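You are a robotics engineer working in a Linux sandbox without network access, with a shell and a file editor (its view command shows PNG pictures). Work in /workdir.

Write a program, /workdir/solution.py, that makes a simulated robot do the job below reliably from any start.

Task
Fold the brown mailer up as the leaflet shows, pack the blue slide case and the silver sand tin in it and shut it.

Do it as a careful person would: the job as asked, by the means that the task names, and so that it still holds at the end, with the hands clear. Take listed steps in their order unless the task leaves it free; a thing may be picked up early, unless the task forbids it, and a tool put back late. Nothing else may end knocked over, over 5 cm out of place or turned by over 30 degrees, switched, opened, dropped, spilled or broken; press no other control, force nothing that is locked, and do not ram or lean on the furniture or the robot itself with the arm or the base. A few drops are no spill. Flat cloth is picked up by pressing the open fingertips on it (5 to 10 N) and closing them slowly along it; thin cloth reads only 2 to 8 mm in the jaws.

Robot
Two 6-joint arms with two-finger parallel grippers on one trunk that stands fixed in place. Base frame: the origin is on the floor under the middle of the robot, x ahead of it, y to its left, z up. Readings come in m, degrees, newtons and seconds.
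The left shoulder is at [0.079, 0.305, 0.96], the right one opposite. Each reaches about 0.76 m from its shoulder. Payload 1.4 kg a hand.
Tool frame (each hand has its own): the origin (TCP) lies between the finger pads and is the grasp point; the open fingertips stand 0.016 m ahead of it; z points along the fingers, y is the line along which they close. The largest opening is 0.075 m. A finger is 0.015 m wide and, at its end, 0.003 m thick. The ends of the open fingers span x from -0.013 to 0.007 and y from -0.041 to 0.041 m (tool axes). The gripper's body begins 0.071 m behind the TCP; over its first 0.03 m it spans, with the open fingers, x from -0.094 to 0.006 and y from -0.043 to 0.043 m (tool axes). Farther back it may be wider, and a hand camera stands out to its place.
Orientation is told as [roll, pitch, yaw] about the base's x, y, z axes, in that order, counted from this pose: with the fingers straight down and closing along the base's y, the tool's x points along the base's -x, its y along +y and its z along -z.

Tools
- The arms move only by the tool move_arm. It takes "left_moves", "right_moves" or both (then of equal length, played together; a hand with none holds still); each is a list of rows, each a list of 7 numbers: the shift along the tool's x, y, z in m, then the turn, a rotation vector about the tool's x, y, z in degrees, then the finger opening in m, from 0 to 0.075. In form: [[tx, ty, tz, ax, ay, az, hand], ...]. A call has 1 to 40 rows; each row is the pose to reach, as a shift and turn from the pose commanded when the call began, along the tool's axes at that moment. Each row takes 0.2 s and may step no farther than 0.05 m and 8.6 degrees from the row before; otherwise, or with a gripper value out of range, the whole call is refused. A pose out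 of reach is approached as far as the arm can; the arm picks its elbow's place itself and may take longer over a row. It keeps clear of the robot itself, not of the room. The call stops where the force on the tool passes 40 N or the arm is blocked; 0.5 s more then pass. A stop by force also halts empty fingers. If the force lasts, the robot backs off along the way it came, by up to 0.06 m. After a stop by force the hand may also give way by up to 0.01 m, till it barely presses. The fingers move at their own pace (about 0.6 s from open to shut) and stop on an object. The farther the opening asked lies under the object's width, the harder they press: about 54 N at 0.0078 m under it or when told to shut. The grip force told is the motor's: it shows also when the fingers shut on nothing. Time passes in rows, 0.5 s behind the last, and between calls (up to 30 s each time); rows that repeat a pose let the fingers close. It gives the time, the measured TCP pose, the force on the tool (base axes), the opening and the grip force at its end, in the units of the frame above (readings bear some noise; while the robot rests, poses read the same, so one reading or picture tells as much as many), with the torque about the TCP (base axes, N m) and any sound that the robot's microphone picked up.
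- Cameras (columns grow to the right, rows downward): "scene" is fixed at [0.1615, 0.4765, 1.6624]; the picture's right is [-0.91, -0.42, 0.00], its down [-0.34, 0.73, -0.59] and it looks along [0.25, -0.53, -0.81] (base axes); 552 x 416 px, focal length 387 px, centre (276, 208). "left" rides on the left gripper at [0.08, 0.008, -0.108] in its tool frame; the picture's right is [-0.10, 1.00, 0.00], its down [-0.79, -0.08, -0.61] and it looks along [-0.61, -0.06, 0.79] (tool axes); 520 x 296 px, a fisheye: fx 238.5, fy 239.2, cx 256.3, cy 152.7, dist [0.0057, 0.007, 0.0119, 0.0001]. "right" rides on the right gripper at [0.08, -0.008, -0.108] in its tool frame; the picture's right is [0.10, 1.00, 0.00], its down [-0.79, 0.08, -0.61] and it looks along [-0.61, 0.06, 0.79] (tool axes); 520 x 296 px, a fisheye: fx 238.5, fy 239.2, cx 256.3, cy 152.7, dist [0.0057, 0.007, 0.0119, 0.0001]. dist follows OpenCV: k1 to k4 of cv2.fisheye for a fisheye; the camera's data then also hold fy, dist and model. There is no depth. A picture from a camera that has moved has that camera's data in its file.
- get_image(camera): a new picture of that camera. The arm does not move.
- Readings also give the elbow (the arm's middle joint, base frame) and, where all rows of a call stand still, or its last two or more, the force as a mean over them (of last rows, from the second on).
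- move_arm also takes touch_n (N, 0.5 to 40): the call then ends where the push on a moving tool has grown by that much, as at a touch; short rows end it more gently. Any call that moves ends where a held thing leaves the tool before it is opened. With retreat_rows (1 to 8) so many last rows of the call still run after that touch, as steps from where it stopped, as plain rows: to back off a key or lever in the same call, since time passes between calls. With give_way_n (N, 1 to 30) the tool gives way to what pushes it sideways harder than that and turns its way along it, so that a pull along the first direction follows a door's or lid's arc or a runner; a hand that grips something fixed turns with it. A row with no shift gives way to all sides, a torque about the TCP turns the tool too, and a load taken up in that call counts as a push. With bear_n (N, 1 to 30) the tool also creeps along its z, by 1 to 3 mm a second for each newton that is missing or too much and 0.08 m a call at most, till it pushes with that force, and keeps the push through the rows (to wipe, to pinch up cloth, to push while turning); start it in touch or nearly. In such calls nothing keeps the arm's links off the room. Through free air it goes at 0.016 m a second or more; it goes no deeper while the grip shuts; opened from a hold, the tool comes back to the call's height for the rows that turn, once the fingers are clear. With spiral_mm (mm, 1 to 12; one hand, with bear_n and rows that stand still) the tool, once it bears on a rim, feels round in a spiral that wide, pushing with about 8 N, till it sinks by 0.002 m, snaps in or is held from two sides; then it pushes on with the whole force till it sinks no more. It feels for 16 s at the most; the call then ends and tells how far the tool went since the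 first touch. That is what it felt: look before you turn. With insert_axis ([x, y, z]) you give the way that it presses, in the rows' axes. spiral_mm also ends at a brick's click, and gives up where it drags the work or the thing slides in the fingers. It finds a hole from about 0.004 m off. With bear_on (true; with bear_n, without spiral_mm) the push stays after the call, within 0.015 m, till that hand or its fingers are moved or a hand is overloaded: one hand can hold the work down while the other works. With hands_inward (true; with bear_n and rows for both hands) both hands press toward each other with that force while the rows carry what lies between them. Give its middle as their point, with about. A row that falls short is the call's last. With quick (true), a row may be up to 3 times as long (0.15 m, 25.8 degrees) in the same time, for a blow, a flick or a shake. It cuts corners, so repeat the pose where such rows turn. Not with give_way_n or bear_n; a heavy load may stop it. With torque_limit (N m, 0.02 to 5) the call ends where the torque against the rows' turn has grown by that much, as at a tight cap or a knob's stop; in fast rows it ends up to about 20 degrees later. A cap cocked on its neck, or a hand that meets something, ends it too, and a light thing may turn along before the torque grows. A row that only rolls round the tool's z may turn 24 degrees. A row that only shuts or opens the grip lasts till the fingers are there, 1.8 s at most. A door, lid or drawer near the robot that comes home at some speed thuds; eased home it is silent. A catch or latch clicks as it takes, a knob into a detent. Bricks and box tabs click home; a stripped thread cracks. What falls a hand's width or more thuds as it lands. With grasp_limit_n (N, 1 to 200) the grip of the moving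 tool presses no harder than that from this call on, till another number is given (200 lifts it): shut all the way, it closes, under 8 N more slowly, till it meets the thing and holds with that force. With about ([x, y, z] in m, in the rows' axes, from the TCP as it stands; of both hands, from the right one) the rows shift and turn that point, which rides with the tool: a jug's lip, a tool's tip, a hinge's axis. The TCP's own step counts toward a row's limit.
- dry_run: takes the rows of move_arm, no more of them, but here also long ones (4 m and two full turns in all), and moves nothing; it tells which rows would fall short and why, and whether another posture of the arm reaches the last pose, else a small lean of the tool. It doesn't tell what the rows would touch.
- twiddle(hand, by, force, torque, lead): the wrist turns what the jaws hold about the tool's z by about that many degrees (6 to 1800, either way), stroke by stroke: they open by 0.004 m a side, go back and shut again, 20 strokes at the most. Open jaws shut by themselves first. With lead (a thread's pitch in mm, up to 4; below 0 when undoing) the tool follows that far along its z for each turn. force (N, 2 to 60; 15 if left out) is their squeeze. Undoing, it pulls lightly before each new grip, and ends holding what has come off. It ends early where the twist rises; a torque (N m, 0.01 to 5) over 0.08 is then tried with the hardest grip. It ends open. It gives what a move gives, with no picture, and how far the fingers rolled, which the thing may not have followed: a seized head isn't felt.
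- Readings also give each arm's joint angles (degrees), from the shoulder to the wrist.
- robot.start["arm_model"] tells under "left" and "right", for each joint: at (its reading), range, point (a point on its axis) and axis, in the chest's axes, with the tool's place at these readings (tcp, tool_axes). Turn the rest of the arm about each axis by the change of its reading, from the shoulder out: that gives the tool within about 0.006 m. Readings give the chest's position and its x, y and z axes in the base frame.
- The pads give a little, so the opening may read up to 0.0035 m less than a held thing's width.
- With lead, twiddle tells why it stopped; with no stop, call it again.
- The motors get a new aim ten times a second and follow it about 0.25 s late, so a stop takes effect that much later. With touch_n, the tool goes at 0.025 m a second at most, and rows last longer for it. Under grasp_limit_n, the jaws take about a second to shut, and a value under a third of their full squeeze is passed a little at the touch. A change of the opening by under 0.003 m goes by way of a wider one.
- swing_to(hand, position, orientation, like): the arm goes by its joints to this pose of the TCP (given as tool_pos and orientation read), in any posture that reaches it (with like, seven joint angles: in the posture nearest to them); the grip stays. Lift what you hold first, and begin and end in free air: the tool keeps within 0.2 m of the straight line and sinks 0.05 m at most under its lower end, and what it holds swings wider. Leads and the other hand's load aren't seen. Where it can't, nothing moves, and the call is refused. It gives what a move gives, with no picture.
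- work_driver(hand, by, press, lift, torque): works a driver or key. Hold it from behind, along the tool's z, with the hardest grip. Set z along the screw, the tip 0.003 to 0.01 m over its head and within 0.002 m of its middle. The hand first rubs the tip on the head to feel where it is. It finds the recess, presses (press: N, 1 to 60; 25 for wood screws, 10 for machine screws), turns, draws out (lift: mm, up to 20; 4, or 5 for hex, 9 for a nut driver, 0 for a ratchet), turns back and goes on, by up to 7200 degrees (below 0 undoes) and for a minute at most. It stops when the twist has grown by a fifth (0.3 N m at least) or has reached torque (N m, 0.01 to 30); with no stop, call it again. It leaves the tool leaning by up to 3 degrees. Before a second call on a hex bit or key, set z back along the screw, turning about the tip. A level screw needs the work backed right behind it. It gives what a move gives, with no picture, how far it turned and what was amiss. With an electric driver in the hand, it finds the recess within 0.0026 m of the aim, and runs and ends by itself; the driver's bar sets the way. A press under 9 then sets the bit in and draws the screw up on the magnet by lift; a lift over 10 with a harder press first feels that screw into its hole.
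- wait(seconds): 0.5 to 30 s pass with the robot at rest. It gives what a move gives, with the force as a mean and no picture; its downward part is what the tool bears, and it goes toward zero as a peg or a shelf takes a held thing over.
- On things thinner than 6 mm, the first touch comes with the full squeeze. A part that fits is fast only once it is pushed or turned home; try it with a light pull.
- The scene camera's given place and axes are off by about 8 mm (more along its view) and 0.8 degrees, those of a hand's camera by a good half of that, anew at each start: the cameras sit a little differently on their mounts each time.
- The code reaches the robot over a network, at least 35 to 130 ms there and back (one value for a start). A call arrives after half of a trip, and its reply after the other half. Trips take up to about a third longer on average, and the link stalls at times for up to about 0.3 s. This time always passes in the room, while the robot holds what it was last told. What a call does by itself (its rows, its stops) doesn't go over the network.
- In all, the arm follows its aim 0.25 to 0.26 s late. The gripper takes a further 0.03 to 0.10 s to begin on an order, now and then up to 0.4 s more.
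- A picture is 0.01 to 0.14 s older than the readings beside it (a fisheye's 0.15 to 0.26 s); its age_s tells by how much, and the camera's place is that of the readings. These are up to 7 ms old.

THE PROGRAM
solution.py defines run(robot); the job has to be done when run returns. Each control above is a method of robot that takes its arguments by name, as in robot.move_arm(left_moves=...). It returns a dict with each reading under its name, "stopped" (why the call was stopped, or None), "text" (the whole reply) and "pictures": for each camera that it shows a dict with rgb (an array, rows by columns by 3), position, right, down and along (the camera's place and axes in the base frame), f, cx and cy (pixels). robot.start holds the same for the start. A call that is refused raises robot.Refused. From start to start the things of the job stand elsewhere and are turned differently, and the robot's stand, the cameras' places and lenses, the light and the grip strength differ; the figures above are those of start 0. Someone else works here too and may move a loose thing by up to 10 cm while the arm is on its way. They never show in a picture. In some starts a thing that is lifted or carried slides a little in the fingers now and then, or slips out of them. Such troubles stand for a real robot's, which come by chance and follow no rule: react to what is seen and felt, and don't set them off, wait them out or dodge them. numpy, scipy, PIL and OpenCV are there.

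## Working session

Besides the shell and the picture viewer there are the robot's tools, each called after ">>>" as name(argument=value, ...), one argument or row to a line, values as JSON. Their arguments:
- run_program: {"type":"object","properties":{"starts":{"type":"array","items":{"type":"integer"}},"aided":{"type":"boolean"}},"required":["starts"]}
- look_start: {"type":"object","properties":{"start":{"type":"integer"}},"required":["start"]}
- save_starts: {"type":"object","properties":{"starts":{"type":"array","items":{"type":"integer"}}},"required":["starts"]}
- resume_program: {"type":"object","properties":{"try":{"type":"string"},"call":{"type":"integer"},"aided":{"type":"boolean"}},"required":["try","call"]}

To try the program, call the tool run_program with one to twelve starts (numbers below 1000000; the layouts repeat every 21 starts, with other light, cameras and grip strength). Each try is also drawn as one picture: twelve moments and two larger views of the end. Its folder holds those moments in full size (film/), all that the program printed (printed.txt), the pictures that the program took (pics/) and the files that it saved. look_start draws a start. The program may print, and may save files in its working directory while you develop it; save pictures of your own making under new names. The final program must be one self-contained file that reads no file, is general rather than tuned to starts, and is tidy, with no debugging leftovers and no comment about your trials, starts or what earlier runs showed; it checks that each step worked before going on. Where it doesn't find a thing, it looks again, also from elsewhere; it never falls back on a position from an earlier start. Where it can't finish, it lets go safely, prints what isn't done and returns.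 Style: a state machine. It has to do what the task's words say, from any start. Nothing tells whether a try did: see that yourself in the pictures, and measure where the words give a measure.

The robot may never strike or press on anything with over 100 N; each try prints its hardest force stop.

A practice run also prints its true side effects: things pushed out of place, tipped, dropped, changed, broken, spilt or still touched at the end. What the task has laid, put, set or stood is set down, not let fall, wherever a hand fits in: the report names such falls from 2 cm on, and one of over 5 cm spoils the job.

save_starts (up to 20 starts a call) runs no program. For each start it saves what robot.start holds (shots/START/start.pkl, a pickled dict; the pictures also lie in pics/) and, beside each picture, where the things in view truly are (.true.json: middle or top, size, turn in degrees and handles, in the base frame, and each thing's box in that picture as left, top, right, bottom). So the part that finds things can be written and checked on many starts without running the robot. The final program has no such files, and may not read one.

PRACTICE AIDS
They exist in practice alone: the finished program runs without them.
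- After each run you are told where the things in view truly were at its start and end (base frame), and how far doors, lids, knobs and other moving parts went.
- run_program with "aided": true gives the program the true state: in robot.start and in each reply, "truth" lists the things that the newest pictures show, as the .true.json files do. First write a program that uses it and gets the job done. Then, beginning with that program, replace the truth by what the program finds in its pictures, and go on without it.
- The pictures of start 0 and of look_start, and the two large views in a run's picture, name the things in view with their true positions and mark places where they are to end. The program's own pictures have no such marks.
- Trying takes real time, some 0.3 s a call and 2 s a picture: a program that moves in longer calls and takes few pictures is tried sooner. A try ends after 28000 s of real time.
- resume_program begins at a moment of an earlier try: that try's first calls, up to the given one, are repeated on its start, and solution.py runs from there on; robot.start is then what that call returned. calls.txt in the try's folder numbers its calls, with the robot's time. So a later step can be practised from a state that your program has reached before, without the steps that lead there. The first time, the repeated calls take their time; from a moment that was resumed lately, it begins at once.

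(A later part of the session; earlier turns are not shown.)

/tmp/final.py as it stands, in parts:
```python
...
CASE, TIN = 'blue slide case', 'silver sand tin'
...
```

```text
truly, at the start (base frame, m): brown mailer middle [0.443, -0.036, 0.741], turned -56.0 degrees; blue slide case middle [0.455, 0.247, 0.749], turned -36.0 degrees; brown mailer inside top [0.446, -0.034, 0.743], turned -56.0 degrees; silver sand tin middle [0.408, -0.438, 0.749], turned 136.0 degrees; brown mailer right front ear middle [0.435, -0.174, 0.741], turned to -0.0 degrees (shut 90.0, open 0.0); brown mailer front wall middle [0.373, -0.084, 0.741], turned to 0.0 degrees (shut 90.0, open 0.0); brown mailer right outer wall middle [0.511, -0.135, 0.741], turned to -0.0 degrees (shut 90.0, open 0.0); brown mailer right wall top middle [0.53, -0.164, 0.741], turned to 0.0 degrees (shut 90.0, open 0.0); brown mailer left front ear middle [0.312, 0.006, 0.741], turned to -0.0 degrees (shut 90.0, open 0.0); brown mailer right inner wall middle [0.55, -0.192, 0.741], turned to 0.0 degrees (shut 90.0, open 0.0); brown mailer right back ear middle [0.574, -0.079, 0.741], turned to 0.0 degrees (shut 90.0, open 0.0); brown mailer left outer wall middle [0.375, 0.063, 0.741], turned to -0.0 degrees (shut 90.0, open 0.0); brown mailer back wall middle [0.514, 0.012, 0.741], turned to -0.0 degrees (shut 90.0, open 0.0); brown mailer left wall top middle [0.356, 0.092, 0.741], turned to 0.0 degrees (shut 90.0, open 0.0); brown mailer left back ear middle [0.451, 0.101, 0.741], turned to 0.0 degrees (shut 90.0, open 0.0); brown mailer left inner wall middle [0.336, 0.12, 0.741], turned to 0.0 degrees (shut 90.0, open 0.0)
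truly, at the end (base frame, m): brown mailer middle [0.433, -0.051, 0.742], turned -8.0 degrees; blue slide case middle [0.402, 0.398, 0.749], turned 0.0 degrees; brown mailer inside top [0.433, -0.048, 0.743], turned -8.0 degrees; silver sand tin middle [0.408, -0.438, 0.749], turned 136.0 degrees; brown mailer tuck flap middle [0.466, 0.196, 0.742], turned to 0.7 degrees (shut 90.0, open 0.0); brown mailer left front ear middle [0.314, -0.12, 0.742], turned to 0.6 degrees (shut 90.0, open 0.0); brown mailer left lid wing middle [0.356, 0.13, 0.742], turned to 0.4 degrees (shut 90.0, open 0.0); brown mailer front wall middle [0.421, -0.136, 0.742], turned to 0.3 degrees (shut 90.0, open 0.0); brown mailer lid middle [0.455, 0.116, 0.742], turned to 0.0 degrees (shut 90.0, open 0.0); brown mailer right front ear middle [0.529, -0.149, 0.742], turned to 0.4 degrees (shut 90.0, open 0.0); brown mailer left back ear middle [0.336, 0.046, 0.742], turned to 0.3 degrees (shut 90.0, open 0.0); brown mailer left outer wall middle [0.314, -0.036, 0.742], turned to 0.0 degrees (shut 90.0, open 0.0); brown mailer left wall top middle [0.279, -0.031, 0.742], turned to -0.1 degrees (shut 90.0, open 0.0); brown mailer left inner wall middle [0.245, -0.026, 0.741], turned to -0.1 degrees (shut 90.0, open 0.0)
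truly, parts that move: brown mailer right front ear turns from 90 (shut) to 0 (open) degrees: -0 at the start, -0 to 0.4 on the way, 0.4 at the end; brown mailer front wall turns from 90 (shut) to 0 (open) degrees: 0 at the start, 0 to 0.5 on the way, 0.3 at the end; brown mailer right outer wall turns from 90 (shut) to 0 (open) degrees: -0 at the start, -0 to 0.5 on the way, 0.1 at the end; brown mailer right wall top turns from 90 (shut) to 0 (open) degrees: 0 at the start, 0 to 0 on the way, -0 at the end; brown mailer left front ear turns from 90 (shut) to 0 (open) degrees: -0 at the start, -0 to 0.6 on the way, 0.6 at the end; brown mailer right inner wall turns from 90 (shut) to 0 (open) degrees: 0 at the start, 0 to 0 on the way, -0 at the end; brown mailer right back ear turns from 90 (shut) to 0 (open) degrees: 0 at the start, 0 to 0.9 on the way, 0.9 at the end; brown mailer left outer wall turns from 90 (shut) to 0 (open) degrees: -0 at the start, -0 to 0.2 on the way, 0 at the end
END 164 False {('lay_out',): 8, ('recover',): 2}

start 5: the program ran to its end; ended at 859 s after 350 calls; force stops 0; side effects: none; picture: runs/059_start5/film.png
truly, at the start (base frame, m): brown mailer middle [0.413, -0.179, 0.741], turned -22.0 degrees; blue slide case middle [0.596, 0.204, 0.749], turned -36.0 degrees; brown mailer inside top [0.415, -0.175, 0.743], turned -22.0 degrees; silver sand tin middle [0.311, -0.363, 0.749], turned -120.0 degrees; brown mailer left front ear middle [0.281, -0.216, 0.741], turned to -0.0 degrees (shut 90.0, open 0.0); brown mailer front wall middle [0.382, -0.258, 0.741], turned to 0.0 degrees (shut 90.0, open 0.0); brown mailer left outer wall middle [0.302, -0.134, 0.741], turned to -0.0 degrees (shut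 90.0, open 0.0); brown mailer left wall top middle [0.27, -0.121, 0.741], turned to -0.0 degrees (shut 90.0, open 0.0); brown mailer left inner wall middle [0.238, -0.109, 0.741], turned to -0.0 degrees (shut 90.0, open 0.0); brown mailer right front ear middle [0.483, -0.297, 0.741], turned to -0.0 degrees (shut 90.0, open 0.0); brown mailer left back ear middle [0.344, -0.06, 0.741], turned to 0.0 degrees (shut 90.0, open 0.0); brown mailer back wall middle [0.445, -0.099, 0.741], turned to -0.0 degrees (shut 90.0, open 0.0); brown mailer right outer wall middle [0.525, -0.223, 0.741], turned to -0.0 degrees (shut 90.0, open 0.0); brown mailer right wall top middle [0.557, -0.236, 0.741], turned to 0.0 degrees (shut 90.0, open 0.0); brown mailer right back ear middle [0.546, -0.141, 0.741], turned to 0.0 degrees (shut 90.0, open 0.0); brown mailer left lid wing middle [0.383, 0.016, 0.741], turned to 0.0 degrees (shut 90.0, open 0.0)
truly, at the end (base frame, m): brown mailer middle [0.392, -0.002, 0.741], turned -94.0 degrees; blue slide case middle [0.395, 0.401, 0.749], turned 0.0 degrees; brown mailer inside top [0.396, -0.002, 0.743], turned -94.0 degrees; silver sand tin middle [0.311, -0.363, 0.749], turned -120.0 degrees; brown mailer right lid wing middle [0.453, -0.106, 0.856], turned to 0.3 degrees (shut 90.0, open 0.0); brown mailer right wall top middle [0.387, -0.087, 0.805], turned to 84.7 degrees (shut 90.0, open 0.0); brown mailer right front ear middle [0.357, -0.085, 0.772], turned to 89.5 degrees (shut 90.0, open 0.0); brown mailer right outer wall middle [0.386, -0.09, 0.773], turned to 89.6 degrees (shut 90.0, open 0.0); brown mailer left wall top middle [0.398, 0.083, 0.805], turned to 85.6 degrees (shut 90.0, open 0.0); brown mailer left lid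 wing middle [0.467, 0.093, 0.856], turned to -1.2 degrees (shut 90.0, open 0.0); brown mailer right inner wall middle [0.387, -0.083, 0.774], turned to 94.6 degrees (shut 90.0, open 0.0); brown mailer left outer wall middle [0.399, 0.087, 0.773], turned to 89.6 degrees (shut 90.0, open 0.0); brown mailer right back ear middle [0.42, -0.089, 0.774], turned to 89.4 degrees (shut 90.0, open 0.0); brown mailer left inner wall middle [0.398, 0.079, 0.774], turned to 93.7 degrees (shut 90.0, open 0.0); brown mailer left back ear middle [0.432, 0.081, 0.774], turned to 89.4 degrees (shut 90.0, open 0.0); brown mailer tuck flap middle [0.463, -0.007, 0.936], turned to 14.2 degrees (shut 90.0, open 0.0)
truly, parts that move: brown mailer left front ear turns from 90 (shut) to 0 (open) degrees: -0 at the start, -38.6 to 157.3 on the way, 89.5 at the end; brown mailer front wall turns from 90 (shut) to 0 (open) degrees: 0 at the start, 0 to 150.9 on the way, 90 at the end; brown mailer left outer wall turns from 90 (shut) to 0 (open) degrees: -0 at the start, -2.6 to 90.4 on the way, 89.6 at the end; brown mailer left wall top turns from 90 (shut) to 0 (open) degrees: -0 at the start, -0.2 to 89 on the way, 85.6 at the end; brown mailer left inner wall turns from 90 (shut) to 0 (open) degrees: -0 at the start, -0 to 112 on the way, 93.7 at the end; brown mailer right front ear turns from 90 (shut) to 0 (open) degrees: -0 at the start, -38.6 to 158.2 on the way, 89.5 at the end; brown mailer left back ear turns from 90 (shut) to 0 (open) degrees: 0 at the start, -4 to 145.4 on the way, 89.4 at the end; brown mailer back wall turns from 90 (shut) to 0 (open) degrees: -0 at the start, -0.2 to 137.4 on the way, 83.6 at the end
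END 350 False {('lay_out',): 3, ('recover',): 8, ('build_side', -1): 2, ('pack', 'silver sand tin'): 6}

start 6: the program ran to its end; ended at 896 s after 433 calls; force stops 0; side effects: none; picture: runs/059_start6/film.png
truly, at the start (base frame, m): brown mailer middle [0.461, 0.053, 0.741], turned 172.0 degrees; blue slide case middle [0.496, 0.336, 0.749], turned 46.0 degrees; brown mailer inside top [0.46, 0.049, 0.743], turned 172.0 degrees; silver sand tin middle [0.424, -0.367, 0.749], turned -23.0 degrees; brown mailer right lid wing middle [0.337, -0.1, 0.741], turned to 0.0 degrees (shut 90.0, open 0.0); brown mailer right back ear middle [0.341, -0.014, 0.741], turned to 0.0 degrees (shut 90.0, open 0.0); brown mailer lid middle [0.436, -0.114, 0.741], turned to -0.0 degrees (shut 90.0, open 0.0); brown mailer tuck flap middle [0.424, -0.194, 0.741], turned to -0.0 degrees (shut 90.0, open 0.0); brown mailer back wall middle [0.448, -0.032, 0.741], turned to -0.0 degrees (shut 90.0, open 0.0); brown mailer right outer wall middle [0.342, 0.071, 0.741], turned to -0.0 degrees (shut 90.0, open 0.0); brown mailer right wall top middle [0.308, 0.076, 0.741], turned to 0.0 degrees (shut 90.0, open 0.0); brown mailer right inner wall middle [0.274, 0.081, 0.741], turned to 0.0 degrees (shut 90.0, open 0.0); brown mailer left lid wing middle [0.535, -0.129, 0.741], turned to 0.0 degrees (shut 90.0, open 0.0); brown mailer left back ear middle [0.556, -0.046, 0.741], turned to 0.0 degrees (shut 90.0, open 0.0); brown mailer right front ear middle [0.366, 0.152, 0.741], turned to -0.0 degrees (shut 90.0, open 0.0); brown mailer front wall middle [0.473, 0.137, 0.741], turned to 0.0 degrees (shut 90.0, open 0.0)
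truly, at the end (base frame, m): brown mailer middle [0.406, -0.004, 0.741], turned -89.0 degrees; blue slide case middle [0.414, 0.029, 0.752], turned 0.0 degrees; silver sand tin middle [0.417, -0.031, 0.752], turned -9.0 degrees; brown mailer right wall top middle [0.407, -0.089, 0.805], turned to 89.5 degrees (shut 90.0, open 0.0); brown mailer right lid wing middle [0.404, -0.08, 0.821], turned to 93.1 degrees (shut 90.0, open 0.0); brown mailer right outer wall middle [0.407, -0.093, 0.773], turned to 89.6 degrees (shut 90.0, open 0.0); brown mailer left wall top middle [0.405, 0.081, 0.805], turned to 86.5 degrees (shut 90.0, open 0.0); brown mailer right inner wall middle [0.407, -0.085, 0.774], turned to 89.9 degrees (shut 90.0, open 0.0); brown mailer left lid wing middle [0.403, 0.071, 0.821], turned to 94.6 degrees (shut 90.0, open 0.0); brown mailer left outer wall middle [0.405, 0.084, 0.773], turned to 89.6 degrees (shut 90.0, open 0.0); brown mailer left inner wall middle [0.405, 0.077, 0.774], turned to 92.8 degrees (shut 90.0, open 0.0); brown mailer tuck flap middle [0.354, -0.005, 0.861], turned to 66.1 degrees (shut 90.0, open 0.0); brown mailer lid middle [0.419, -0.004, 0.839], turned to 48.2 degrees (shut 90.0, open 0.0); brown mailer front wall middle [0.352, -0.005, 0.773], turned to 90.8 degrees (shut 90.0, open 0.0)
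truly, parts that move: brown mailer right lid wing turns from 90 (shut) to 0 (open) degrees: 0 at the start, 0 to 170.6 on the way, 93.1 at the end; brown mailer right back ear turns from 90 (shut) to 0 (open) degrees: 0 at the start, -5.1 to 157.3 on the way, 89.5 at the end; brown mailer lid turns from 90 (shut) to 0 (open) degrees: -0 at the start, -7.3 to 85.4 on the way, 48.2 at the end; brown mailer tuck flap turns from 90 (shut) to 0 (open) degrees: -0 at the start, -0 to 119.8 on the way, 66.1 at the end; brown mailer back wall turns from 90 (shut) to 0 (open) degrees: -0 at the start, -0.1 to 138.2 on the way, 91.1 at the end; brown mailer right outer wall turns from 90 (shut) to 0 (open) degrees: -0 at the start, -0 to 90.3 on the way, 89.6 at the end; brown mailer right wall top turns from 90 (shut) to 0 (open) degrees: 0 at the start, 0 to 98.9 on the way, 89.5 at the end; brown mailer right inner wall turns from 90 (shut) to 0 (open) degrees: 0 at the start, 0 to 107.4 on the way, 89.9 at the end
END 433 False {('lay_out',): 8, ('close',): 3, ('recover',): 2}

start 8: the program ran to its end; ended at 571 s after 227 calls; force stops 0; side effects: none; picture: runs/059_start8/film.png
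truly, at the start (base frame, m): brown mailer middle [0.459, 0.057, 0.741], turned -83.0 degrees; blue slide case middle [0.689, 0.284, 0.749], turned 109.0 degrees; brown mailer inside top [0.463, 0.058, 0.743], turned -83.0 degrees; silver sand tin middle [0.735, -0.081, 0.749], turned 153.0 degrees; brown mailer right inner wall middle [0.48, -0.131, 0.741], turned to 0.0 degrees (shut 90.0, open 0.0); brown mailer left inner wall middle [0.437, 0.245, 0.741], turned to 0.0 degrees (shut 90.0, open 0.0); brown mailer right front ear middle [0.388, -0.06, 0.741], turned to -0.0 degrees (shut 90.0, open 0.0); brown mailer right wall top middle [0.477, -0.097, 0.741], turned to 0.0 degrees (shut 90.0, open 0.0); brown mailer left wall top middle [0.441, 0.211, 0.741], turned to 0.0 degrees (shut 90.0, open 0.0)
truly, at the end (base frame, m): brown mailer middle [0.458, 0.052, 0.742], turned -80.0 degrees; blue slide case middle [0.441, 0.396, 0.749], turned -2.0 degrees; brown mailer inside top [0.462, 0.053, 0.743], turned -80.0 degrees; silver sand tin middle [0.437, -0.399, 0.749], turned 137.0 degrees; brown mailer left inner wall middle [0.425, 0.238, 0.742], turned to 0.0 degrees (shut 90.0, open 0.0); brown mailer left wall top middle [0.431, 0.204, 0.742], turned to 0.0 degrees (shut 90.0, open 0.0); brown mailer left front ear middle [0.356, 0.144, 0.742], turned to 0.0 degrees (shut 90.0, open 0.0); brown mailer left outer wall middle [0.437, 0.17, 0.742], turned to 0.0 degrees (shut 90.0, open 0.0); brown mailer left back ear middle [0.522, 0.174, 0.742], turned to 0.1 degrees (shut 90.0, open 0.0); brown mailer right inner wall middle [0.491, -0.134, 0.742], turned to 0.0 degrees (shut 90.0, open 0.0); brown mailer right front ear middle [0.394, -0.07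, 0.742], turned to 0.1 degrees (shut 90.0, open 0.0); brown mailer right wall top middle [0.485, -0.101, 0.742], turned to 0.0 degrees (shut 90.0, open 0.0); brown mailer left lid wing middle [0.608, 0.18, 0.742], turned to 0.1 degrees (shut 90.0, open 0.0); brown mailer front wall middle [0.374, 0.037, 0.742], turned to 0.1 degrees (shut 90.0, open 0.0); brown mailer right outer wall middle [0.479, -0.066, 0.742], turned to 0.0 degrees (shut 90.0, open 0.0)
truly, parts that move: brown mailer right inner wall turns from 90 (shut) to 0 (open) degrees: 0 at the start, 0 to 0 on the way, 0 at the end; brown mailer left inner wall turns from 90 (shut) to 0 (open) degrees: 0 at the start, 0 to 0 on the way, 0 at the end; brown mailer right front ear turns from 90 (shut) to 0 (open) degrees: -0 at the start, -0 to 0.1 on the way, 0.1 at the end; brown mailer right wall top turns from 90 (shut) to 0 (open) degrees: 0 at the start, 0 to 0 on the way, 0 at the end; brown mailer left wall top turns from 90 (shut) to 0 (open) degrees: 0 at the start, 0 to 0 on the way, 0 at the end; brown mailer left front ear turns from 90 (shut) to 0 (open) degrees: -0 at the start, -0 to -0 on the way, 0 at the end; brown mailer left outer wall turns from 90 (shut) to 0 (open) degrees: -0 at the start, -0 to -0 on the way, 0 at the end; brown mailer left back ear turns from 90 (shut) to 0 (open) degrees: 0 at the start, 0 to 0.1 on the way, 0.1 at the end
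END 227 False {('lay_out',): 8, ('recover',): 8}

start 9: the program ran to its end; ended at 879 s after 395 calls; force stops 0; side effects: none; picture: runs/059_start9/film.png
truly, at the start (base frame, m): brown mailer middle [0.444, -0.044, 0.741], turned 66.0 degrees; blue slide case middle [0.322, 0.365, 0.749], turned -61.0 degrees; brown mailer inside top [0.44, -0.042, 0.743], turned 66.0 degrees; silver sand tin middle [0.454, -0.308, 0.749], turned -150.0 degrees; brown mailer right lid wing middle [0.329, 0.116, 0.741], turned to 0.0 degrees (shut 90.0, open 0.0); brown mailer lid middle [0.289, 0.025, 0.741], turned to -0.0 degrees (shut 90.0, open 0.0); brown mailer right back ear middle [0.411, 0.09, 0.741], turned to 0.0 degrees (shut 90.0, open 0.0); brown mailer tuck flap middle [0.215, 0.057, 0.741], turned to -0.0 degrees (shut 90.0, open 0.0); brown mailer back wall middle [0.366, -0.009, 0.741], turned to -0.0 degrees (shut 90.0, open 0.0); brown mailer right outer wall middle [0.492, 0.066, 0.741], turned to -0.0 degrees (shut 90.0, open 0.0); brown mailer right wall top middle [0.506, 0.098, 0.741], turned to 0.0 degrees (shut 90.0, open 0.0); brown mailer left lid wing middle [0.248, -0.067, 0.741], turned to 0.0 degrees (shut 90.0, open 0.0); brown mailer right inner wall middle [0.52, 0.13, 0.741], turned to 0.0 degrees (shut 90.0, open 0.0); brown mailer left back ear middle [0.323, -0.109, 0.741], turned to 0.0 degrees (shut 90.0, open 0.0); brown mailer right front ear middle [0.565, 0.022, 0.741], turned to -0.0 degrees (shut 90.0, open 0.0); brown mailer left outer wall middle [0.396, -0.153, 0.741], turned to -0.0 degrees (shut 90.0, open 0.0)
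truly, at the end (base frame, m): brown mailer right wall top middle [0.407, -0.095, 0.805], turned to 88.3 degrees (shut 90.0, open 0.0); brown mailer right outer wall middle [0.407, -0.099, 0.773], turned to 89.6 degrees (shut 90.0, open 0.0); brown mailer right inner wall middle [0.407, -0.092, 0.774], turned to 91.1 degrees (shut 90.0, open 0.0); brown mailer right lid wing middle [0.407, -0.086, 0.782], turned to 94.1 degrees (shut 90.0, open 0.0); brown mailer left wall top middle [0.407, 0.075, 0.805], turned to 86.9 degrees (shut 90.0, open 0.0); brown mailer left outer wall middle [0.407, 0.078, 0.773], turned to 89.6 degrees (shut 90.0, open 0.0); brown mailer left inner wall middle [0.407, 0.071, 0.774], turned to 92.4 degrees (shut 90.0, open 0.0); brown mailer tuck flap middle [0.356, -0.01, 0.778], turned to 91.7 degrees (shut 90.0, open 0.0); brown mailer lid middle [0.408, -0.01, 0.805], turned to 87.9 degrees (shut 90.0, open 0.0); brown mailer front wall middle [0.353, -0.01, 0.773], turned to 89.2 degrees (shut 90.0, open 0.0)
truly, parts that move: brown mailer right lid wing turns from 90 (shut) to 0 (open) degrees: 0 at the start, 0 to 172 on the way, 94.1 at the end; brown mailer lid turns from 90 (shut) to 0 (open) degrees: -0 at the start, -8.4 to 87.9 on the way, 87.9 at the end; brown mailer right back ear turns from 90 (shut) to 0 (open) degrees: 0 at the start, -3.6 to 157.9 on the way, 89.5 at the end; brown mailer tuck flap turns from 90 (shut) to 0 (open) degrees: -0 at the start, -0 to 119.6 on the way, 91.7 at the end; brown mailer back wall turns from 90 (shut) to 0 (open) degrees: -0 at the start, -0.1 to 137.1 on the way, 91.2 at the end; brown mailer right outer wall turns from 90 (shut) to 0 (open) degrees: -0 at the start, -0 to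 90.4 on the way, 89.6 at the end; brown mailer right wall top turns from 90 (shut) to 0 (open) degrees: 0 at the start, 0 to 98.6 on the way, 88.3 at the end; brown mailer left lid wing turns from 90 (shut) to 0 (open) degrees: 0 at the start, -3.2 to 167 on the way, 91.6 at the end
END 395 True {('lay_out',): 7, ('recover',): 3}

start 10: the program ran to its end; ended at 482 s after 184 calls; force stops 0; side effects: none; picture: runs/059_start10/film.png
truly, at the start (base frame, m): brown mailer middle [0.354, -0.154, 0.741], turned -75.0 degrees; blue slide case middle [0.545, 0.114, 0.749], turned -104.0 degrees; brown mailer inside top [0.358, -0.153, 0.743], turned -75.0 degrees; silver sand tin middle [0.569, -0.321, 0.749], turned -105.0 degrees; brown mailer right front ear middle [0.302, -0.281, 0.741], turned to -0.0 degrees (shut 90.0, open 0.0); brown mailer front wall middle [0.272, -0.177, 0.741], turned to 0.0 degrees (shut 90.0, open 0.0); brown mailer right outer wall middle [0.386, -0.27, 0.741], turned to -0.0 degrees (shut 90.0, open 0.0); brown mailer right wall top middle [0.395, -0.303, 0.741], turned to 0.0 degrees (shut 90.0, open 0.0); brown mailer right inner wall middle [0.404, -0.336, 0.741], turned to 0.0 degrees (shut 90.0, open 0.0); brown mailer right back ear middle [0.464, -0.236, 0.741], turned to 0.0 degrees (shut 90.0, open 0.0); brown mailer left front ear middle [0.244, -0.071, 0.741], turned to -0.0 degrees (shut 90.0, open 0.0); brown mailer back wall middle [0.437, -0.131, 0.741], turned to -0.0 degrees (shut 90.0, open 0.0); brown mailer left outer wall middle [0.322, -0.038, 0.741], turned to -0.0 degrees (shut 90.0, open 0.0); brown mailer left wall top middle [0.313, -0.005, 0.741], turned to 0.0 degrees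 (shut 90.0, open 0.0); brown mailer right lid wing middle [0.544, -0.205, 0.741], turned to 0.0 degrees (shut 90.0, open 0.0); brown mailer left back ear middle [0.406, -0.027, 0.741], turned to 0.0 degrees (shut 90.0, open 0.0)
truly, at the end (base frame, m): brown mailer middle [0.354, -0.154, 0.741], turned -75.0 degrees; blue slide case middle [0.411, 0.392, 0.749], turned -1.0 degrees; brown mailer inside top [0.358, -0.153, 0.743], turned -75.0 degrees; silver sand tin middle [0.569, -0.321, 0.749], turned -105.0 degrees; brown mailer right inner wall middle [0.404, -0.336, 0.741], turned to 0.0 degrees (shut 90.0, open 0.0); brown mailer right front ear middle [0.302, -0.281, 0.741], turned to -0.0 degrees (shut 90.0, open 0.0); brown mailer right wall top middle [0.395, -0.303, 0.741], turned to 0.0 degrees (shut 90.0, open 0.0); brown mailer right outer wall middle [0.386, -0.27, 0.741], turned to -0.0 degrees (shut 90.0, open 0.0); brown mailer right back ear middle [0.464, -0.236, 0.741], turned to 0.0 degrees (shut 90.0, open 0.0); brown mailer front wall middle [0.272, -0.177, 0.741], turned to 0.0 degrees (shut 90.0, open 0.0); brown mailer back wall middle [0.437, -0.131, 0.741], turned to -0.0 degrees (shut 90.0, open 0.0); brown mailer right lid wing middle [0.544, -0.205, 0.741], turned to 0.0 degrees (shut 90.0, open 0.0); brown mailer left front ear middle [0.244, -0.071, 0.741], turned to -0.0 degrees (shut 90.0, open 0.0); brown mailer lid middle [0.517, -0.109, 0.741], turned to -0.0 degrees (shut 90.0, open 0.0); brown mailer left outer wall middle [0.322, -0.038, 0.741], turned to -0.0 degrees (shut 90.0, open 0.0); brown mailer left inner wall middle [0.304, 0.028, 0.741], turned to 0.0 degrees (shut 90.0, open 0.0)
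truly, parts that move: brown mailer right front ear turns from 90 (shut) to 0 (open) degrees: -0 at the start, -0 to -0 on the way, -0 at the end; brown mailer front wall turns from 90 (shut) to 0 (open) degrees: 0 at the start, 0 to 0 on the way, 0 at the end; brown mailer right outer wall turns from 90 (shut) to 0 (open) degrees: -0 at the start, -0 to -0 on the way, -0 at the end; brown mailer right wall top turns from 90 (shut) to 0 (open) degrees: 0 at the start, 0 to 0 on the way, 0 at the end; brown mailer right inner wall turns from 90 (shut) to 0 (open) degrees: 0 at the start, 0 to 0 on the way, 0 at the end; brown mailer right back ear turns from 90 (shut) to 0 (open) degrees: 0 at the start, 0 to 0 on the way, 0 at the end; brown mailer left front ear turns from 90 (shut) to 0 (open) degrees: -0 at the start, -0 to -0 on the way, -0 at the end; brown mailer back wall turns from 90 (shut) to 0 (open) degrees: -0 at the start, -0 to -0 on the way, -0 at the end
END 184 False {('lay_out',): 8, ('recover',): 8}

start 11: the program ran to its end; ended at 904 s after 406 calls; force stops 0; side effects: none; picture: runs/059_start11/film.png
truly, at the start (base frame, m): brown mailer middle [0.429, -0.02, 0.741], turned 38.0 degrees; blue slide case middle [0.523, 0.198, 0.749], turned 64.0 degrees; brown mailer inside top [0.426, -0.017, 0.743], turned 38.0 degrees; silver sand tin middle [0.467, -0.368, 0.749], turned -49.0 degrees; brown mailer tuck flap middle [0.276, 0.177, 0.741], turned to -0.0 degrees (shut 90.0, open 0.0); brown mailer right lid wing middle [0.404, 0.175, 0.741], turned to 0.0 degrees (shut 90.0, open 0.0); brown mailer left inner wall middle [0.28, -0.136, 0.741], turned to -0.0 degrees (shut 90.0, open 0.0); brown mailer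 left front ear middle [0.395, -0.153, 0.741], turned to -0.0 degrees (shut 90.0, open 0.0); brown mailer lid middle [0.325, 0.114, 0.741], turned to -0.0 degrees (shut 90.0, open 0.0); brown mailer left wall top middle [0.307, -0.115, 0.741], turned to -0.0 degrees (shut 90.0, open 0.0); brown mailer left outer wall middle [0.334, -0.094, 0.741], turned to -0.0 degrees (shut 90.0, open 0.0)
truly, at the end (base frame, m): brown mailer middle [0.406, 0.006, 0.741], turned -91.0 degrees; blue slide case middle [0.413, 0.034, 0.752], turned -1.0 degrees; silver sand tin middle [0.412, -0.024, 0.752], turned -40.0 degrees; brown mailer left wall top middle [0.407, 0.091, 0.805], turned to 85.9 degrees (shut 90.0, open 0.0); brown mailer left lid wing middle [0.406, 0.082, 0.823], turned to 92.0 degrees (shut 90.0, open 0.0); brown mailer right wall top middle [0.404, -0.079, 0.805], turned to 89.1 degrees (shut 90.0, open 0.0); brown mailer left outer wall middle [0.407, 0.095, 0.773], turned to 89.6 degrees (shut 90.0, open 0.0); brown mailer right lid wing middle [0.404, -0.069, 0.823], turned to 95.6 degrees (shut 90.0, open 0.0); brown mailer right outer wall middle [0.404, -0.082, 0.773], turned to 89.6 degrees (shut 90.0, open 0.0); brown mailer left inner wall middle [0.407, 0.088, 0.774], turned to 93.5 degrees (shut 90.0, open 0.0); brown mailer right inner wall middle [0.404, -0.075, 0.774], turned to 90.3 degrees (shut 90.0, open 0.0); brown mailer tuck flap middle [0.357, 0.007, 0.861], turned to 71.5 degrees (shut 90.0, open 0.0); brown mailer lid middle [0.42, 0.006, 0.84], turned to 47.5 degrees (shut 90.0, open 0.0); brown mailer front wall middle [0.351, 0.007, 0.773], turned to 89.9 degrees (shut 90.0, open 0.0)
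truly, parts that move: brown mailer tuck flap turns from 90 (shut) to 0 (open) degrees: -0 at the start, -0 to 126.7 on the way, 71.5 at the end; brown mailer right lid wing turns from 90 (shut) to 0 (open) degrees: 0 at the start, 0 to 172 on the way, 95.6 at the end; brown mailer left inner wall turns from 90 (shut) to 0 (open) degrees: -0 at the start, -0 to 106.8 on the way, 93.5 at the end; brown mailer left front ear turns from 90 (shut) to 0 (open) degrees: -0 at the start, -36.8 to 159.1 on the way, 89.5 at the end; brown mailer lid turns from 90 (shut) to 0 (open) degrees: -0 at the start, -9.8 to 84.5 on the way, 47.5 at the end; brown mailer left wall top turns from 90 (shut) to 0 (open) degrees: -0 at the start, -0.1 to 91 on the way, 85.9 at the end; brown mailer left outer wall turns from 90 (shut) to 0 (open) degrees: -0 at the start, -2.2 to 90.4 on the way, 89.6 at the end; brown mailer front wall turns from 90 (shut) to 0 (open) degrees: 0 at the start, 0 to 150.5 on the way, 89.9 at the end
END 406 False {('lay_out',): 4, ('close',): 3, ('recover',): 2}

start 13: the program ran to its end; ended at 514 s after 203 calls; force stops 0; side effects: none; picture: runs/059_start13/film.png
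truly, at the start (base frame, m): brown mailer middle [0.376, -0.113, 0.741], turned -78.0 degrees; blue slide case middle [0.445, 0.155, 0.749], turned -163.0 degrees; brown mailer inside top [0.38, -0.112, 0.743], turned -78.0 degrees; silver sand tin middle [0.474, -0.366, 0.749], turned 21.0 degrees; brown mailer right inner wall middle [0.416, -0.298, 0.741], turned to 0.0 degrees (shut 90.0, open 0.0); brown mailer left inner wall middle [0.335, 0.071, 0.741], turned to 0.0 degrees (shut 90.0, open 0.0); brown mailer right front ear middle [0.317, -0.237, 0.741], turned to -0.0 degrees (shut 90.0, open 0.0); brown mailer right wall top middle [0.409, -0.265, 0.741], turned to 0.0 degrees (shut 90.0, open 0.0); brown mailer right outer wall middle [0.401, -0.23, 0.741], turned to -0.0 degrees (shut 90.0, open 0.0); brown mailer left wall top middle [0.343, 0.038, 0.741], turned to 0.0 degrees (shut 90.0, open 0.0)
truly, at the end (base frame, m): brown mailer middle [0.376, -0.113, 0.741], turned -78.0 degrees; blue slide case middle [0.407, 0.395, 0.749], turned 180.0 degrees; brown mailer inside top [0.38, -0.112, 0.743], turned -78.0 degrees; silver sand tin middle [0.404, -0.417, 0.749], turned 31.0 degrees; brown mailer right inner wall middle [0.416, -0.298, 0.741], turned to 0.0 degrees (shut 90.0, open 0.0); brown mailer right front ear middle [0.317, -0.237, 0.741], turned to -0.0 degrees (shut 90.0, open 0.0); brown mailer right wall top middle [0.409, -0.265, 0.741], turned to 0.0 degrees (shut 90.0, open 0.0); brown mailer right outer wall middle [0.401, -0.23, 0.741], turned to -0.0 degrees (shut 90.0, open 0.0); brown mailer right back ear middle [0.481, -0.201, 0.741], turned to 0.0 degrees (shut 90.0, open 0.0); brown mailer front wall middle [0.292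, -0.131, 0.741], turned to 0.0 degrees (shut 90.0, open 0.0); brown mailer left inner wall middle [0.335, 0.071, 0.741], turned to 0.0 degrees (shut 90.0, open 0.0); brown mailer right lid wing middle [0.563, -0.175, 0.741], turned to 0.0 degrees (shut 90.0, open 0.0); brown mailer back wall middle [0.459, -0.095, 0.741], turned to -0.0 degrees (shut 90.0, open 0.0); brown mailer left wall top middle [0.343, 0.038, 0.741], turned to 0.0 degrees (shut 90.0, open 0.0); brown mailer left front ear middle [0.27, -0.025, 0.741], turned to -0.0 degrees (shut 90.0, open 0.0)
truly, parts that move: brown mailer right inner wall turns from 90 (shut) to 0 (open) degrees: 0 at the start, 0 to 0 on the way, 0 at the end; brown mailer left inner wall turns from 90 (shut) to 0 (open) degrees: 0 at the start, 0 to 0 on the way, 0 at the end; brown mailer right front ear turns from 90 (shut) to 0 (open) degrees: -0 at the start, -0 to -0 on the way, -0 at the end; brown mailer right wall top turns from 90 (shut) to 0 (open) degrees: 0 at the start, 0 to 0 on the way, 0 at the end; brown mailer right outer wall turns from 90 (shut) to 0 (open) degrees: -0 at the start, -0 to -0 on the way, -0 at the end; brown mailer left wall top turns from 90 (shut) to 0 (open) degrees: 0 at the start, 0 to 0 on the way, 0 at the end; brown mailer right back ear turns from 90 (shut) to 0 (open) degrees: 0 at the start, 0 to 0 on the way, 0 at the end; brown mailer front wall turns from 90 (shut) to 0 (open) degrees: 0 at the start, 0 to 0 on the way, 0 at the end
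END 203 False {('lay_out',): 8, ('recover',): 8}

start 14: the program ran to its end; ended at 953 s after 467 calls; force stops 0; side effects: none; picture: runs/059_start14/film.png
truly, at the start (base frame, m): brown mailer middle [0.417, -0.004, 0.741], turned -84.0 degrees; blue slide case middle [0.497, 0.274, 0.749], turned 174.0 degrees; brown mailer inside top [0.421, -0.004, 0.743], turned -84.0 degrees; silver sand tin middle [0.624, -0.222, 0.749], turned -44.0 degrees; brown mailer right inner wall middle [0.437, -0.192, 0.741], turned to 0.0 degrees (shut 90.0, open 0.0); brown mailer left inner wall middle [0.397, 0.184, 0.741], turned to 0.0 degrees (shut 90.0, open 0.0); brown mailer right wall top middle [0.434, -0.158, 0.741], turned to 0.0 degrees (shut 90.0, open 0.0); brown mailer left wall top middle [0.4, 0.15, 0.741], turned to 0.0 degrees (shut 90.0, open 0.0); brown mailer right front ear middle [0.345, -0.122, 0.741], turned to -0.0 degrees (shut 90.0, open 0.0)
truly, at the end (base frame, m): brown mailer middle [0.402, -0.007, 0.741], turned -90.0 degrees; blue slide case middle [0.405, 0.021, 0.752], turned 179.0 degrees; silver sand tin middle [0.403, -0.034, 0.752], turned -36.0 degrees; brown mailer right wall top middle [0.402, -0.092, 0.805], turned to 87.5 degrees (shut 90.0, open 0.0); brown mailer right lid wing middle [0.401, -0.083, 0.82], turned to 93.5 degrees (shut 90.0, open 0.0); brown mailer right outer wall middle [0.402, -0.096, 0.773], turned to 89.6 degrees (shut 90.0, open 0.0); brown mailer left lid wing middle [0.401, 0.069, 0.82], turned to 93.1 degrees (shut 90.0, open 0.0); brown mailer left outer wall middle [0.402, 0.081, 0.773], turned to 89.6 degrees (shut 90.0, open 0.0); brown mailer left inner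 wall middle [0.402, 0.074, 0.774], turned to 95.0 degrees (shut 90.0, open 0.0); brown mailer tuck flap middle [0.348, -0.007, 0.862], turned to 56.0 degrees (shut 90.0, open 0.0); brown mailer lid middle [0.416, -0.007, 0.838], turned to 51.3 degrees (shut 90.0, open 0.0); brown mailer front wall middle [0.348, -0.007, 0.773], turned to 89.9 degrees (shut 90.0, open 0.0)
truly, parts that move: brown mailer right inner wall turns from 90 (shut) to 0 (open) degrees: 0 at the start, 0 to 109.7 on the way, 91.8 at the end; brown mailer left inner wall turns from 90 (shut) to 0 (open) degrees: 0 at the start, 0 to 111.5 on the way, 95 at the end; brown mailer right wall top turns from 90 (shut) to 0 (open) degrees: 0 at the start, -0.2 to 98.8 on the way, 87.5 at the end; brown mailer left wall top turns from 90 (shut) to 0 (open) degrees: 0 at the start, -0.1 to 91.2 on the way, 84.3 at the end; brown mailer right front ear turns from 90 (shut) to 0 (open) degrees: -0 at the start, -28.3 to 156.2 on the way, 89.5 at the end; brown mailer left outer wall turns from 90 (shut) to 0 (open) degrees: -0 at the start, -2.6 to 90.4 on the way, 89.6 at the end; brown mailer left front ear turns from 90 (shut) to 0 (open) degrees: -0 at the start, -28.3 to 156.9 on the way, 89.5 at the end; brown mailer left back ear turns from 90 (shut) to 0 (open) degrees: 0 at the start, -4.3 to 132.5 on the way, 89.5 at the end
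END 467 False {('lay_out',): 8, ('close',): 3}
```

```bash
cd /workdir
for k in 0 2 3 4 5 6 8 9 10 11 13 14; do echo "== $k"; grep -E "TROUBLE" runs/059_start$k/log.txt | sed 's/| box.*//' | cut -c1-130 | awk '{n=$1; $1=""; if($0!=p) print n $0; p=$0}'; done
```

```text
== 0
56 TROUBLE the robot stopped: right hand out of reach, approached as far as the arm can
102 TROUBLE the robot stopped: stopped in row 4 (left hand): the force on the tool passed its limit at 40 N (the readings are from
== 2
== 3
64 TROUBLE the robot stopped: right hand out of reach, approached as far as the arm can
== 4
53 TROUBLE the robot stopped: left hand out of reach, approached as far as the arm can
== 5
68 TROUBLE the robot stopped: left hand out of reach, approached as far as the arm can
273 TROUBLE the robot stopped: right hand out of reach, approached as far as the arm can
== 6
391 TROUBLE the mailer is not in sight
== 8
77 TROUBLE the robot stopped: right hand out of reach, approached as far as the arm can
135 TROUBLE the robot stopped: stopped in row 1 (left hand): the arm was blocked (forearm on the other arm); the commanded pose is
154 TROUBLE the robot stopped: right hand out of reach, approached as far as the arm can
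210 TROUBLE the robot stopped: stopped in row 14 (left hand): the arm was blocked; the commanded pose is now the measured one
== 9
44 TROUBLE the robot stopped: left hand out of reach, approached as far as the arm can
83 TROUBLE the robot stopped: right hand out of reach, approached as far as the arm can
== 10
43 TROUBLE the robot stopped: right hand out of reach, approached as far as the arm can
== 11
361 TROUBLE the mailer is not in sight
== 13
43 TROUBLE the robot stopped: right hand out of reach, approached as far as the arm can
113 TROUBLE the robot stopped: stopped in row 10 (right hand): the arm was blocked; the commanded pose is now the measured one
130 TROUBLE the robot stopped: right hand out of reach, approached as far as the arm can
== 14
426 TROUBLE the mailer is not in sight
```

```bash
cd /workdir; for k in 0 3 4 5 8 9 10 13; do echo "== $k"; grep -E "SOUND.*(reach|blocked|force)" runs/059_start$k/log.txt | sed 's/hand out of reach, approached as far as the arm can//' | cut -c1-150 | head -4; done; echo; grep -E "pressed|drag|CHECK|look" runs/059_start2/log.txt | sed -n '22,62p' | sed 's/ w0\.[0-9]//g' | cut -c1-200
```

```text
== 0
   SOUND 56 ['right : row 1 (row 1: the arm would meet the other arm; short by 0.006 m and 0.']
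   SOUND 60 ['right : row 4 (row 4: the arm would meet the other arm; short by 0.008 m and 0.']
   SOUND 61 ['right : row 4 (row 4: the arm would meet the other arm; short by 0.005 m and 0.']
   SOUND 102 ['stopped in row 4 (left hand): the force on the tool passed its limit at 40 N (the readings are from after the stop); the commanded']
== 3
   SOUND 64 ['right : row 1 (row 1: the arm would meet the other arm; short by 0.004 m and 0.']
   SOUND 66 ['left : row 1 (row 1: the arm would meet the other arm; short by 0.006 m and 0.0']
   SOUND 87 ['right : row 3 (row 3: the arm would meet the other arm; short by 0.005 m and 0.']
   SOUND 89 ['left : row 1 (row 1: the arm would meet the other arm; short by 0.008 m and 0.0']
== 4
   SOUND 53 ['left : row 2 (row 2: the arm would meet the other arm; short by 0.006 m and 0.0', 'the left forearm leant on something, up to 6 N']
   SOUND 55 ['left : row 1 (row 1: the arm would meet the other arm; short by 0.008 m and 0.0', 'the left forearm leant on something, up to 4 N']
   SOUND 56 ['left : row 1 (row 1: the arm would meet the other arm; short by 0.01 m and 0.0 ']
   SOUND 109 ['left : row 3 (row 3: joint 4 at its end (1 is at the shoulder); short by 0.013 ']
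== 5
   SOUND 68 ['left : row 24 (row 24: the arm would meet the other arm; short by 0.022 m and 1']
   SOUND 70 ['left : row 1 (row 1: the arm would meet the other arm; short by 0.01 m and 0.0 ']
   SOUND 71 ['left : row 1 (row 1: the arm would meet the other arm; short by 0.012 m and 0.0']
   SOUND 236 ['left : row 3 (row 3: the arm would meet the other arm; short by 0.004 m and 3.0']
== 8
   SOUND 77 ['right : row 13 (row 13: the arm would meet the other arm; short by 0.037 m and ']
   SOUND 79 ['left : row 6 (row 6: joint 4 at its end (1 is at the shoulder); short by 0.013 ']
   SOUND 80 ['left : row 9 (row 9: the arm would meet the other arm; short by 0.011 m and 0.0']
   SOUND 95 ['right : row 13 (row 13: the arm would meet the other arm; short by 0.007 m and ', 'the right forearm leant on something, up to 9 N']
== 9
   SOUND 44 ['left : row 3 (row 3: the arm would meet the other arm; short by 0.005 m and 0.0']
   SOUND 64 ['left : row 2 (row 2: the arm would meet the other arm; short by 0.02 m and 4.0 ']
   SOUND 83 ['right : row 1 (row 1: the arm would meet the other arm; short by 0.011 m and 0.']
== 10
   SOUND 43 ['right : row 8 (row 8: the arm would meet the other arm; short by 0.006 m and 1.']
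   SOUND 45 ['left : row 1 (row 1: the arm would meet the other arm; short by 0.01 m and 0.0 ']
   SOUND 46 ['left : row 1 (row 1: the arm would meet the other arm; short by 0.01 m and 0.0 ']
   SOUND 61 ['right : row 9 (row 9: the arm would meet the other arm; short by 0.028 m and 3.']
== 13
   SOUND 43 ['right : row 11 (row 11: the arm would meet the other arm; short by 0.024 m and ']
   SOUND 45 ['left : row 4 (row 4: the arm would meet the other arm; short by 0.003 m and 0.0']
   SOUND 46 ['left : row 6 (row 6: the arm would meet the other arm; short by 0.007 m and 0.0']
   SOUND 48 ['right : row 6 (row 6: the arm would meet the other arm; short by 0.013 m and 0.']

50 drag [-5.1, 1.0, 10.3] [2.8, -6.1, 12.4] L[-165.2   10.5    4.3] F[-1.2  1.8 -7.3] R[30.  10.6  2. ] F[-2.2 -4.8 -7.3] | box err 70 40 39.8 
51 drag [-6.0, 2.3, 10.7] [1.4, -6.3, 13.2] L[-165.1   10.6    4.2] F[-0.9  1.8 -7. ] R[29.7 10.4  2. ] F[-2.5 -4.6 -7.1] | box err 70 40 39.8 
51 dragged L[-48.7 -53.5   4.2] F[-2.   0.1 -7. ] R[ 49.5 114.7   2. ] F[ 2.7 -4.5 -7.1] | box err -43 -3 -20.0 
54 look left 0.10 box err -46 2 -20.0 
55 look right 0.94 box err -4 -1 -0.2 
CHECKPOINT 55lay_out call 55 t=117 cpu=9 wall=152
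57 look left 0.94 box err -4 1 -0.3 
59 look right 0.94 box err -4 1 -0.4 
60 pressed L[-16.5 -65.7   4. ] F[ 0.3 -0.  -8.2] R[ 17.1 122.5   2.2] F[ 0.  -0.  -6.3] | box err -4 1 -0.4 
61 drag [-10.7, 1.5, 9.3] [2.6, 4.6, 14.2] L[-41.9 -54.    4.3] F[-3.8  1.4 -7.5] R[ 18.9 129.7   1.7] F[ 0.8  1.9 -6.3] | box err 3 -6 3.6 
62 drag [-11.8, 2.0, 9.8] [-4.4, -2.1, 12.1] L[-70.  -40.5   4.1] F[-4.3  2.  -6.9] R[ 17.6 127.5   1.9] F[-0.  -0.5 -7.2] | box err 9 -8 5.6 
63 drag [-8.0, 2.2, 7.8] [-0.3, -1.3, 11.8] L[-75.9 -36.8   4.4] F[-4.5  2.2 -7. ] R[ 17.2 127.6   2. ] F[ 0.1 -0.5 -7.2] | box err 11 -9 6.6 
63 dragged L[-17.  -62.8   4.4] F[-5.   0.6 -7. ] R[ 15.6 123.3   2. ] F[ 0.3 -0.5 -7.2] | box err -29 -2 -13.0 
66 look left 0.93 box err -6 2 -0.6 
67 look right 0.93 box err -5 0 -0.5 
CHECKPOINT 67lay_out call 67 t=135 cpu=11 wall=178
69 look left 0.95 box err -5 0 -0.5 
71 look right 0.92 box err -5 1 -0.5 
72 pressed L[ -7.5 -65.2   2.8] F[-0.1  0.1 -6.8] R[  8.8 124.1   2. ] F[ 0.1  0.1 -6.2] | box err -5 1 -0.5 
73 drag [-10.0, 1.3, 9.5] [2.2, 0.7, 12.7] L[-22.  -64.2   3.1] F[-5.1  0.7 -7.2] R[ 11.5 121.6   2.1] F[ 1.6 -0.6 -6.6] | box err -3 0 0.5 
74 drag [-8.1, 0.4, 9.5] [0.8, -0.9, 13.1] L[-45.6 -58.3   3.4] F[-4.7  1.1 -7.4] R[ 10.4 121.2   1.9] F[ 1.3 -1.1 -6.8] | box err 3 -1 2.5 
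75 drag [-8.0, 1.2, 9.3] [4.6, 2.1, 13.7] L[-47.1 -57.9   3.5] F[-4.7  1.3 -7.1] R[ 10.7 121.9   1.8] F[ 1.6 -0.8 -7. ] | box err 3 -1 2.5 
75 dragged L[ -9.3 -65.    3.5] F[-4.9  0.2 -7.1] R[  8.3 122.9   1.8] F[ 1.7 -0.4 -7. ] | box err -21 -2 -10.0 
78 look left 0.94 box err -5 0 0.1 
79 look right 0.93 box err -5 -0 0.1 
CHECKPOINT 79lay_out call 79 t=150 cpu=12 wall=204
81 look left 0.94 box err -5 -0 0.1 
83 look right 0.95 box err -5 -0 0.1 
84 pressed L[ -7.7 -64.6   3.2] F[-0.2  0.1 -7.1] R[  6.9 124.9   2.1] F[-0.1  0.1 -6.1] | box err -5 -0 0.1 
85 drag [-10.0, 2.6, 8.2] [4.5, -0.1, 16.0] L[-24.2 -63.1   3.7] F[-4.1  0.4 -7.5] R[ 10.2 121.7   1.8] F[ 2.3 -0.9 -6.6] | box err -4 -0 0.1 
86 drag [-7.4, 0.8, 7.8] [4.4, -0.2, 15.3] L[-35.5 -60.9   3.8] F[-3.8  0.7 -7.2] R[ 10.2 121.8   1.7] F[ 2.2 -0.9 -6.7] | box err -3 -0 1.1 
87 drag [-5.0, -0.9, 9.9] [4.8, 0.9, 14.6] L[-35.4 -61.    3.6] F[-3.7  0.6 -6.9] R[ 10.2 121.8   1.7] F[ 2.2 -0.8 -6.9] | box err -3 -0 1.1 
87 dragged L[ -8.8 -64.6   3.6] F[-3.7  0.  -6.9] R[  7.3 123.1   1.7] F[ 2.3 -0.4 -6.9] | box err -19 -2 -8.0 
90 look left 0.96 box err -6 -1 0.1 
91 look right 0.93 box err -5 -1 0.1 
CHECKPOINT 91lay_out call 91 t=165 cpu=12 wall=228
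93 look left 0.95 box err -5 -1 0.1 
95 look right 0.79 box err -5 -1 0.1 
96 pressed L[ -6.4 -64.7   3. ] F[-0.1  0.1 -7. ] R[  7.4 123.8   2.5] F[ 0.3  0.2 -6.8] | box err -5 -1 0.1 
97 drag [-12.1, 2.7, 12.2] [1.2, -0.7, 12.3] L[-17.9 -64.    3.2] F[-4.5  0.3 -7.2] R[ 10.5 122.9   2.5] F[ 2.  -0.4 -6.7] | box err -4 -1 0.1 
98 drag [-2.3, -1.0, 9.4] [2.3, -0.5, 14.1] L[-28.4 -62.8   3.8] F[-4.7  0.7 -7.6] R[ 10.5 122.5   2.3] F[ 2.  -0.6 -6.7] | box err -2 -1 1.1 
```

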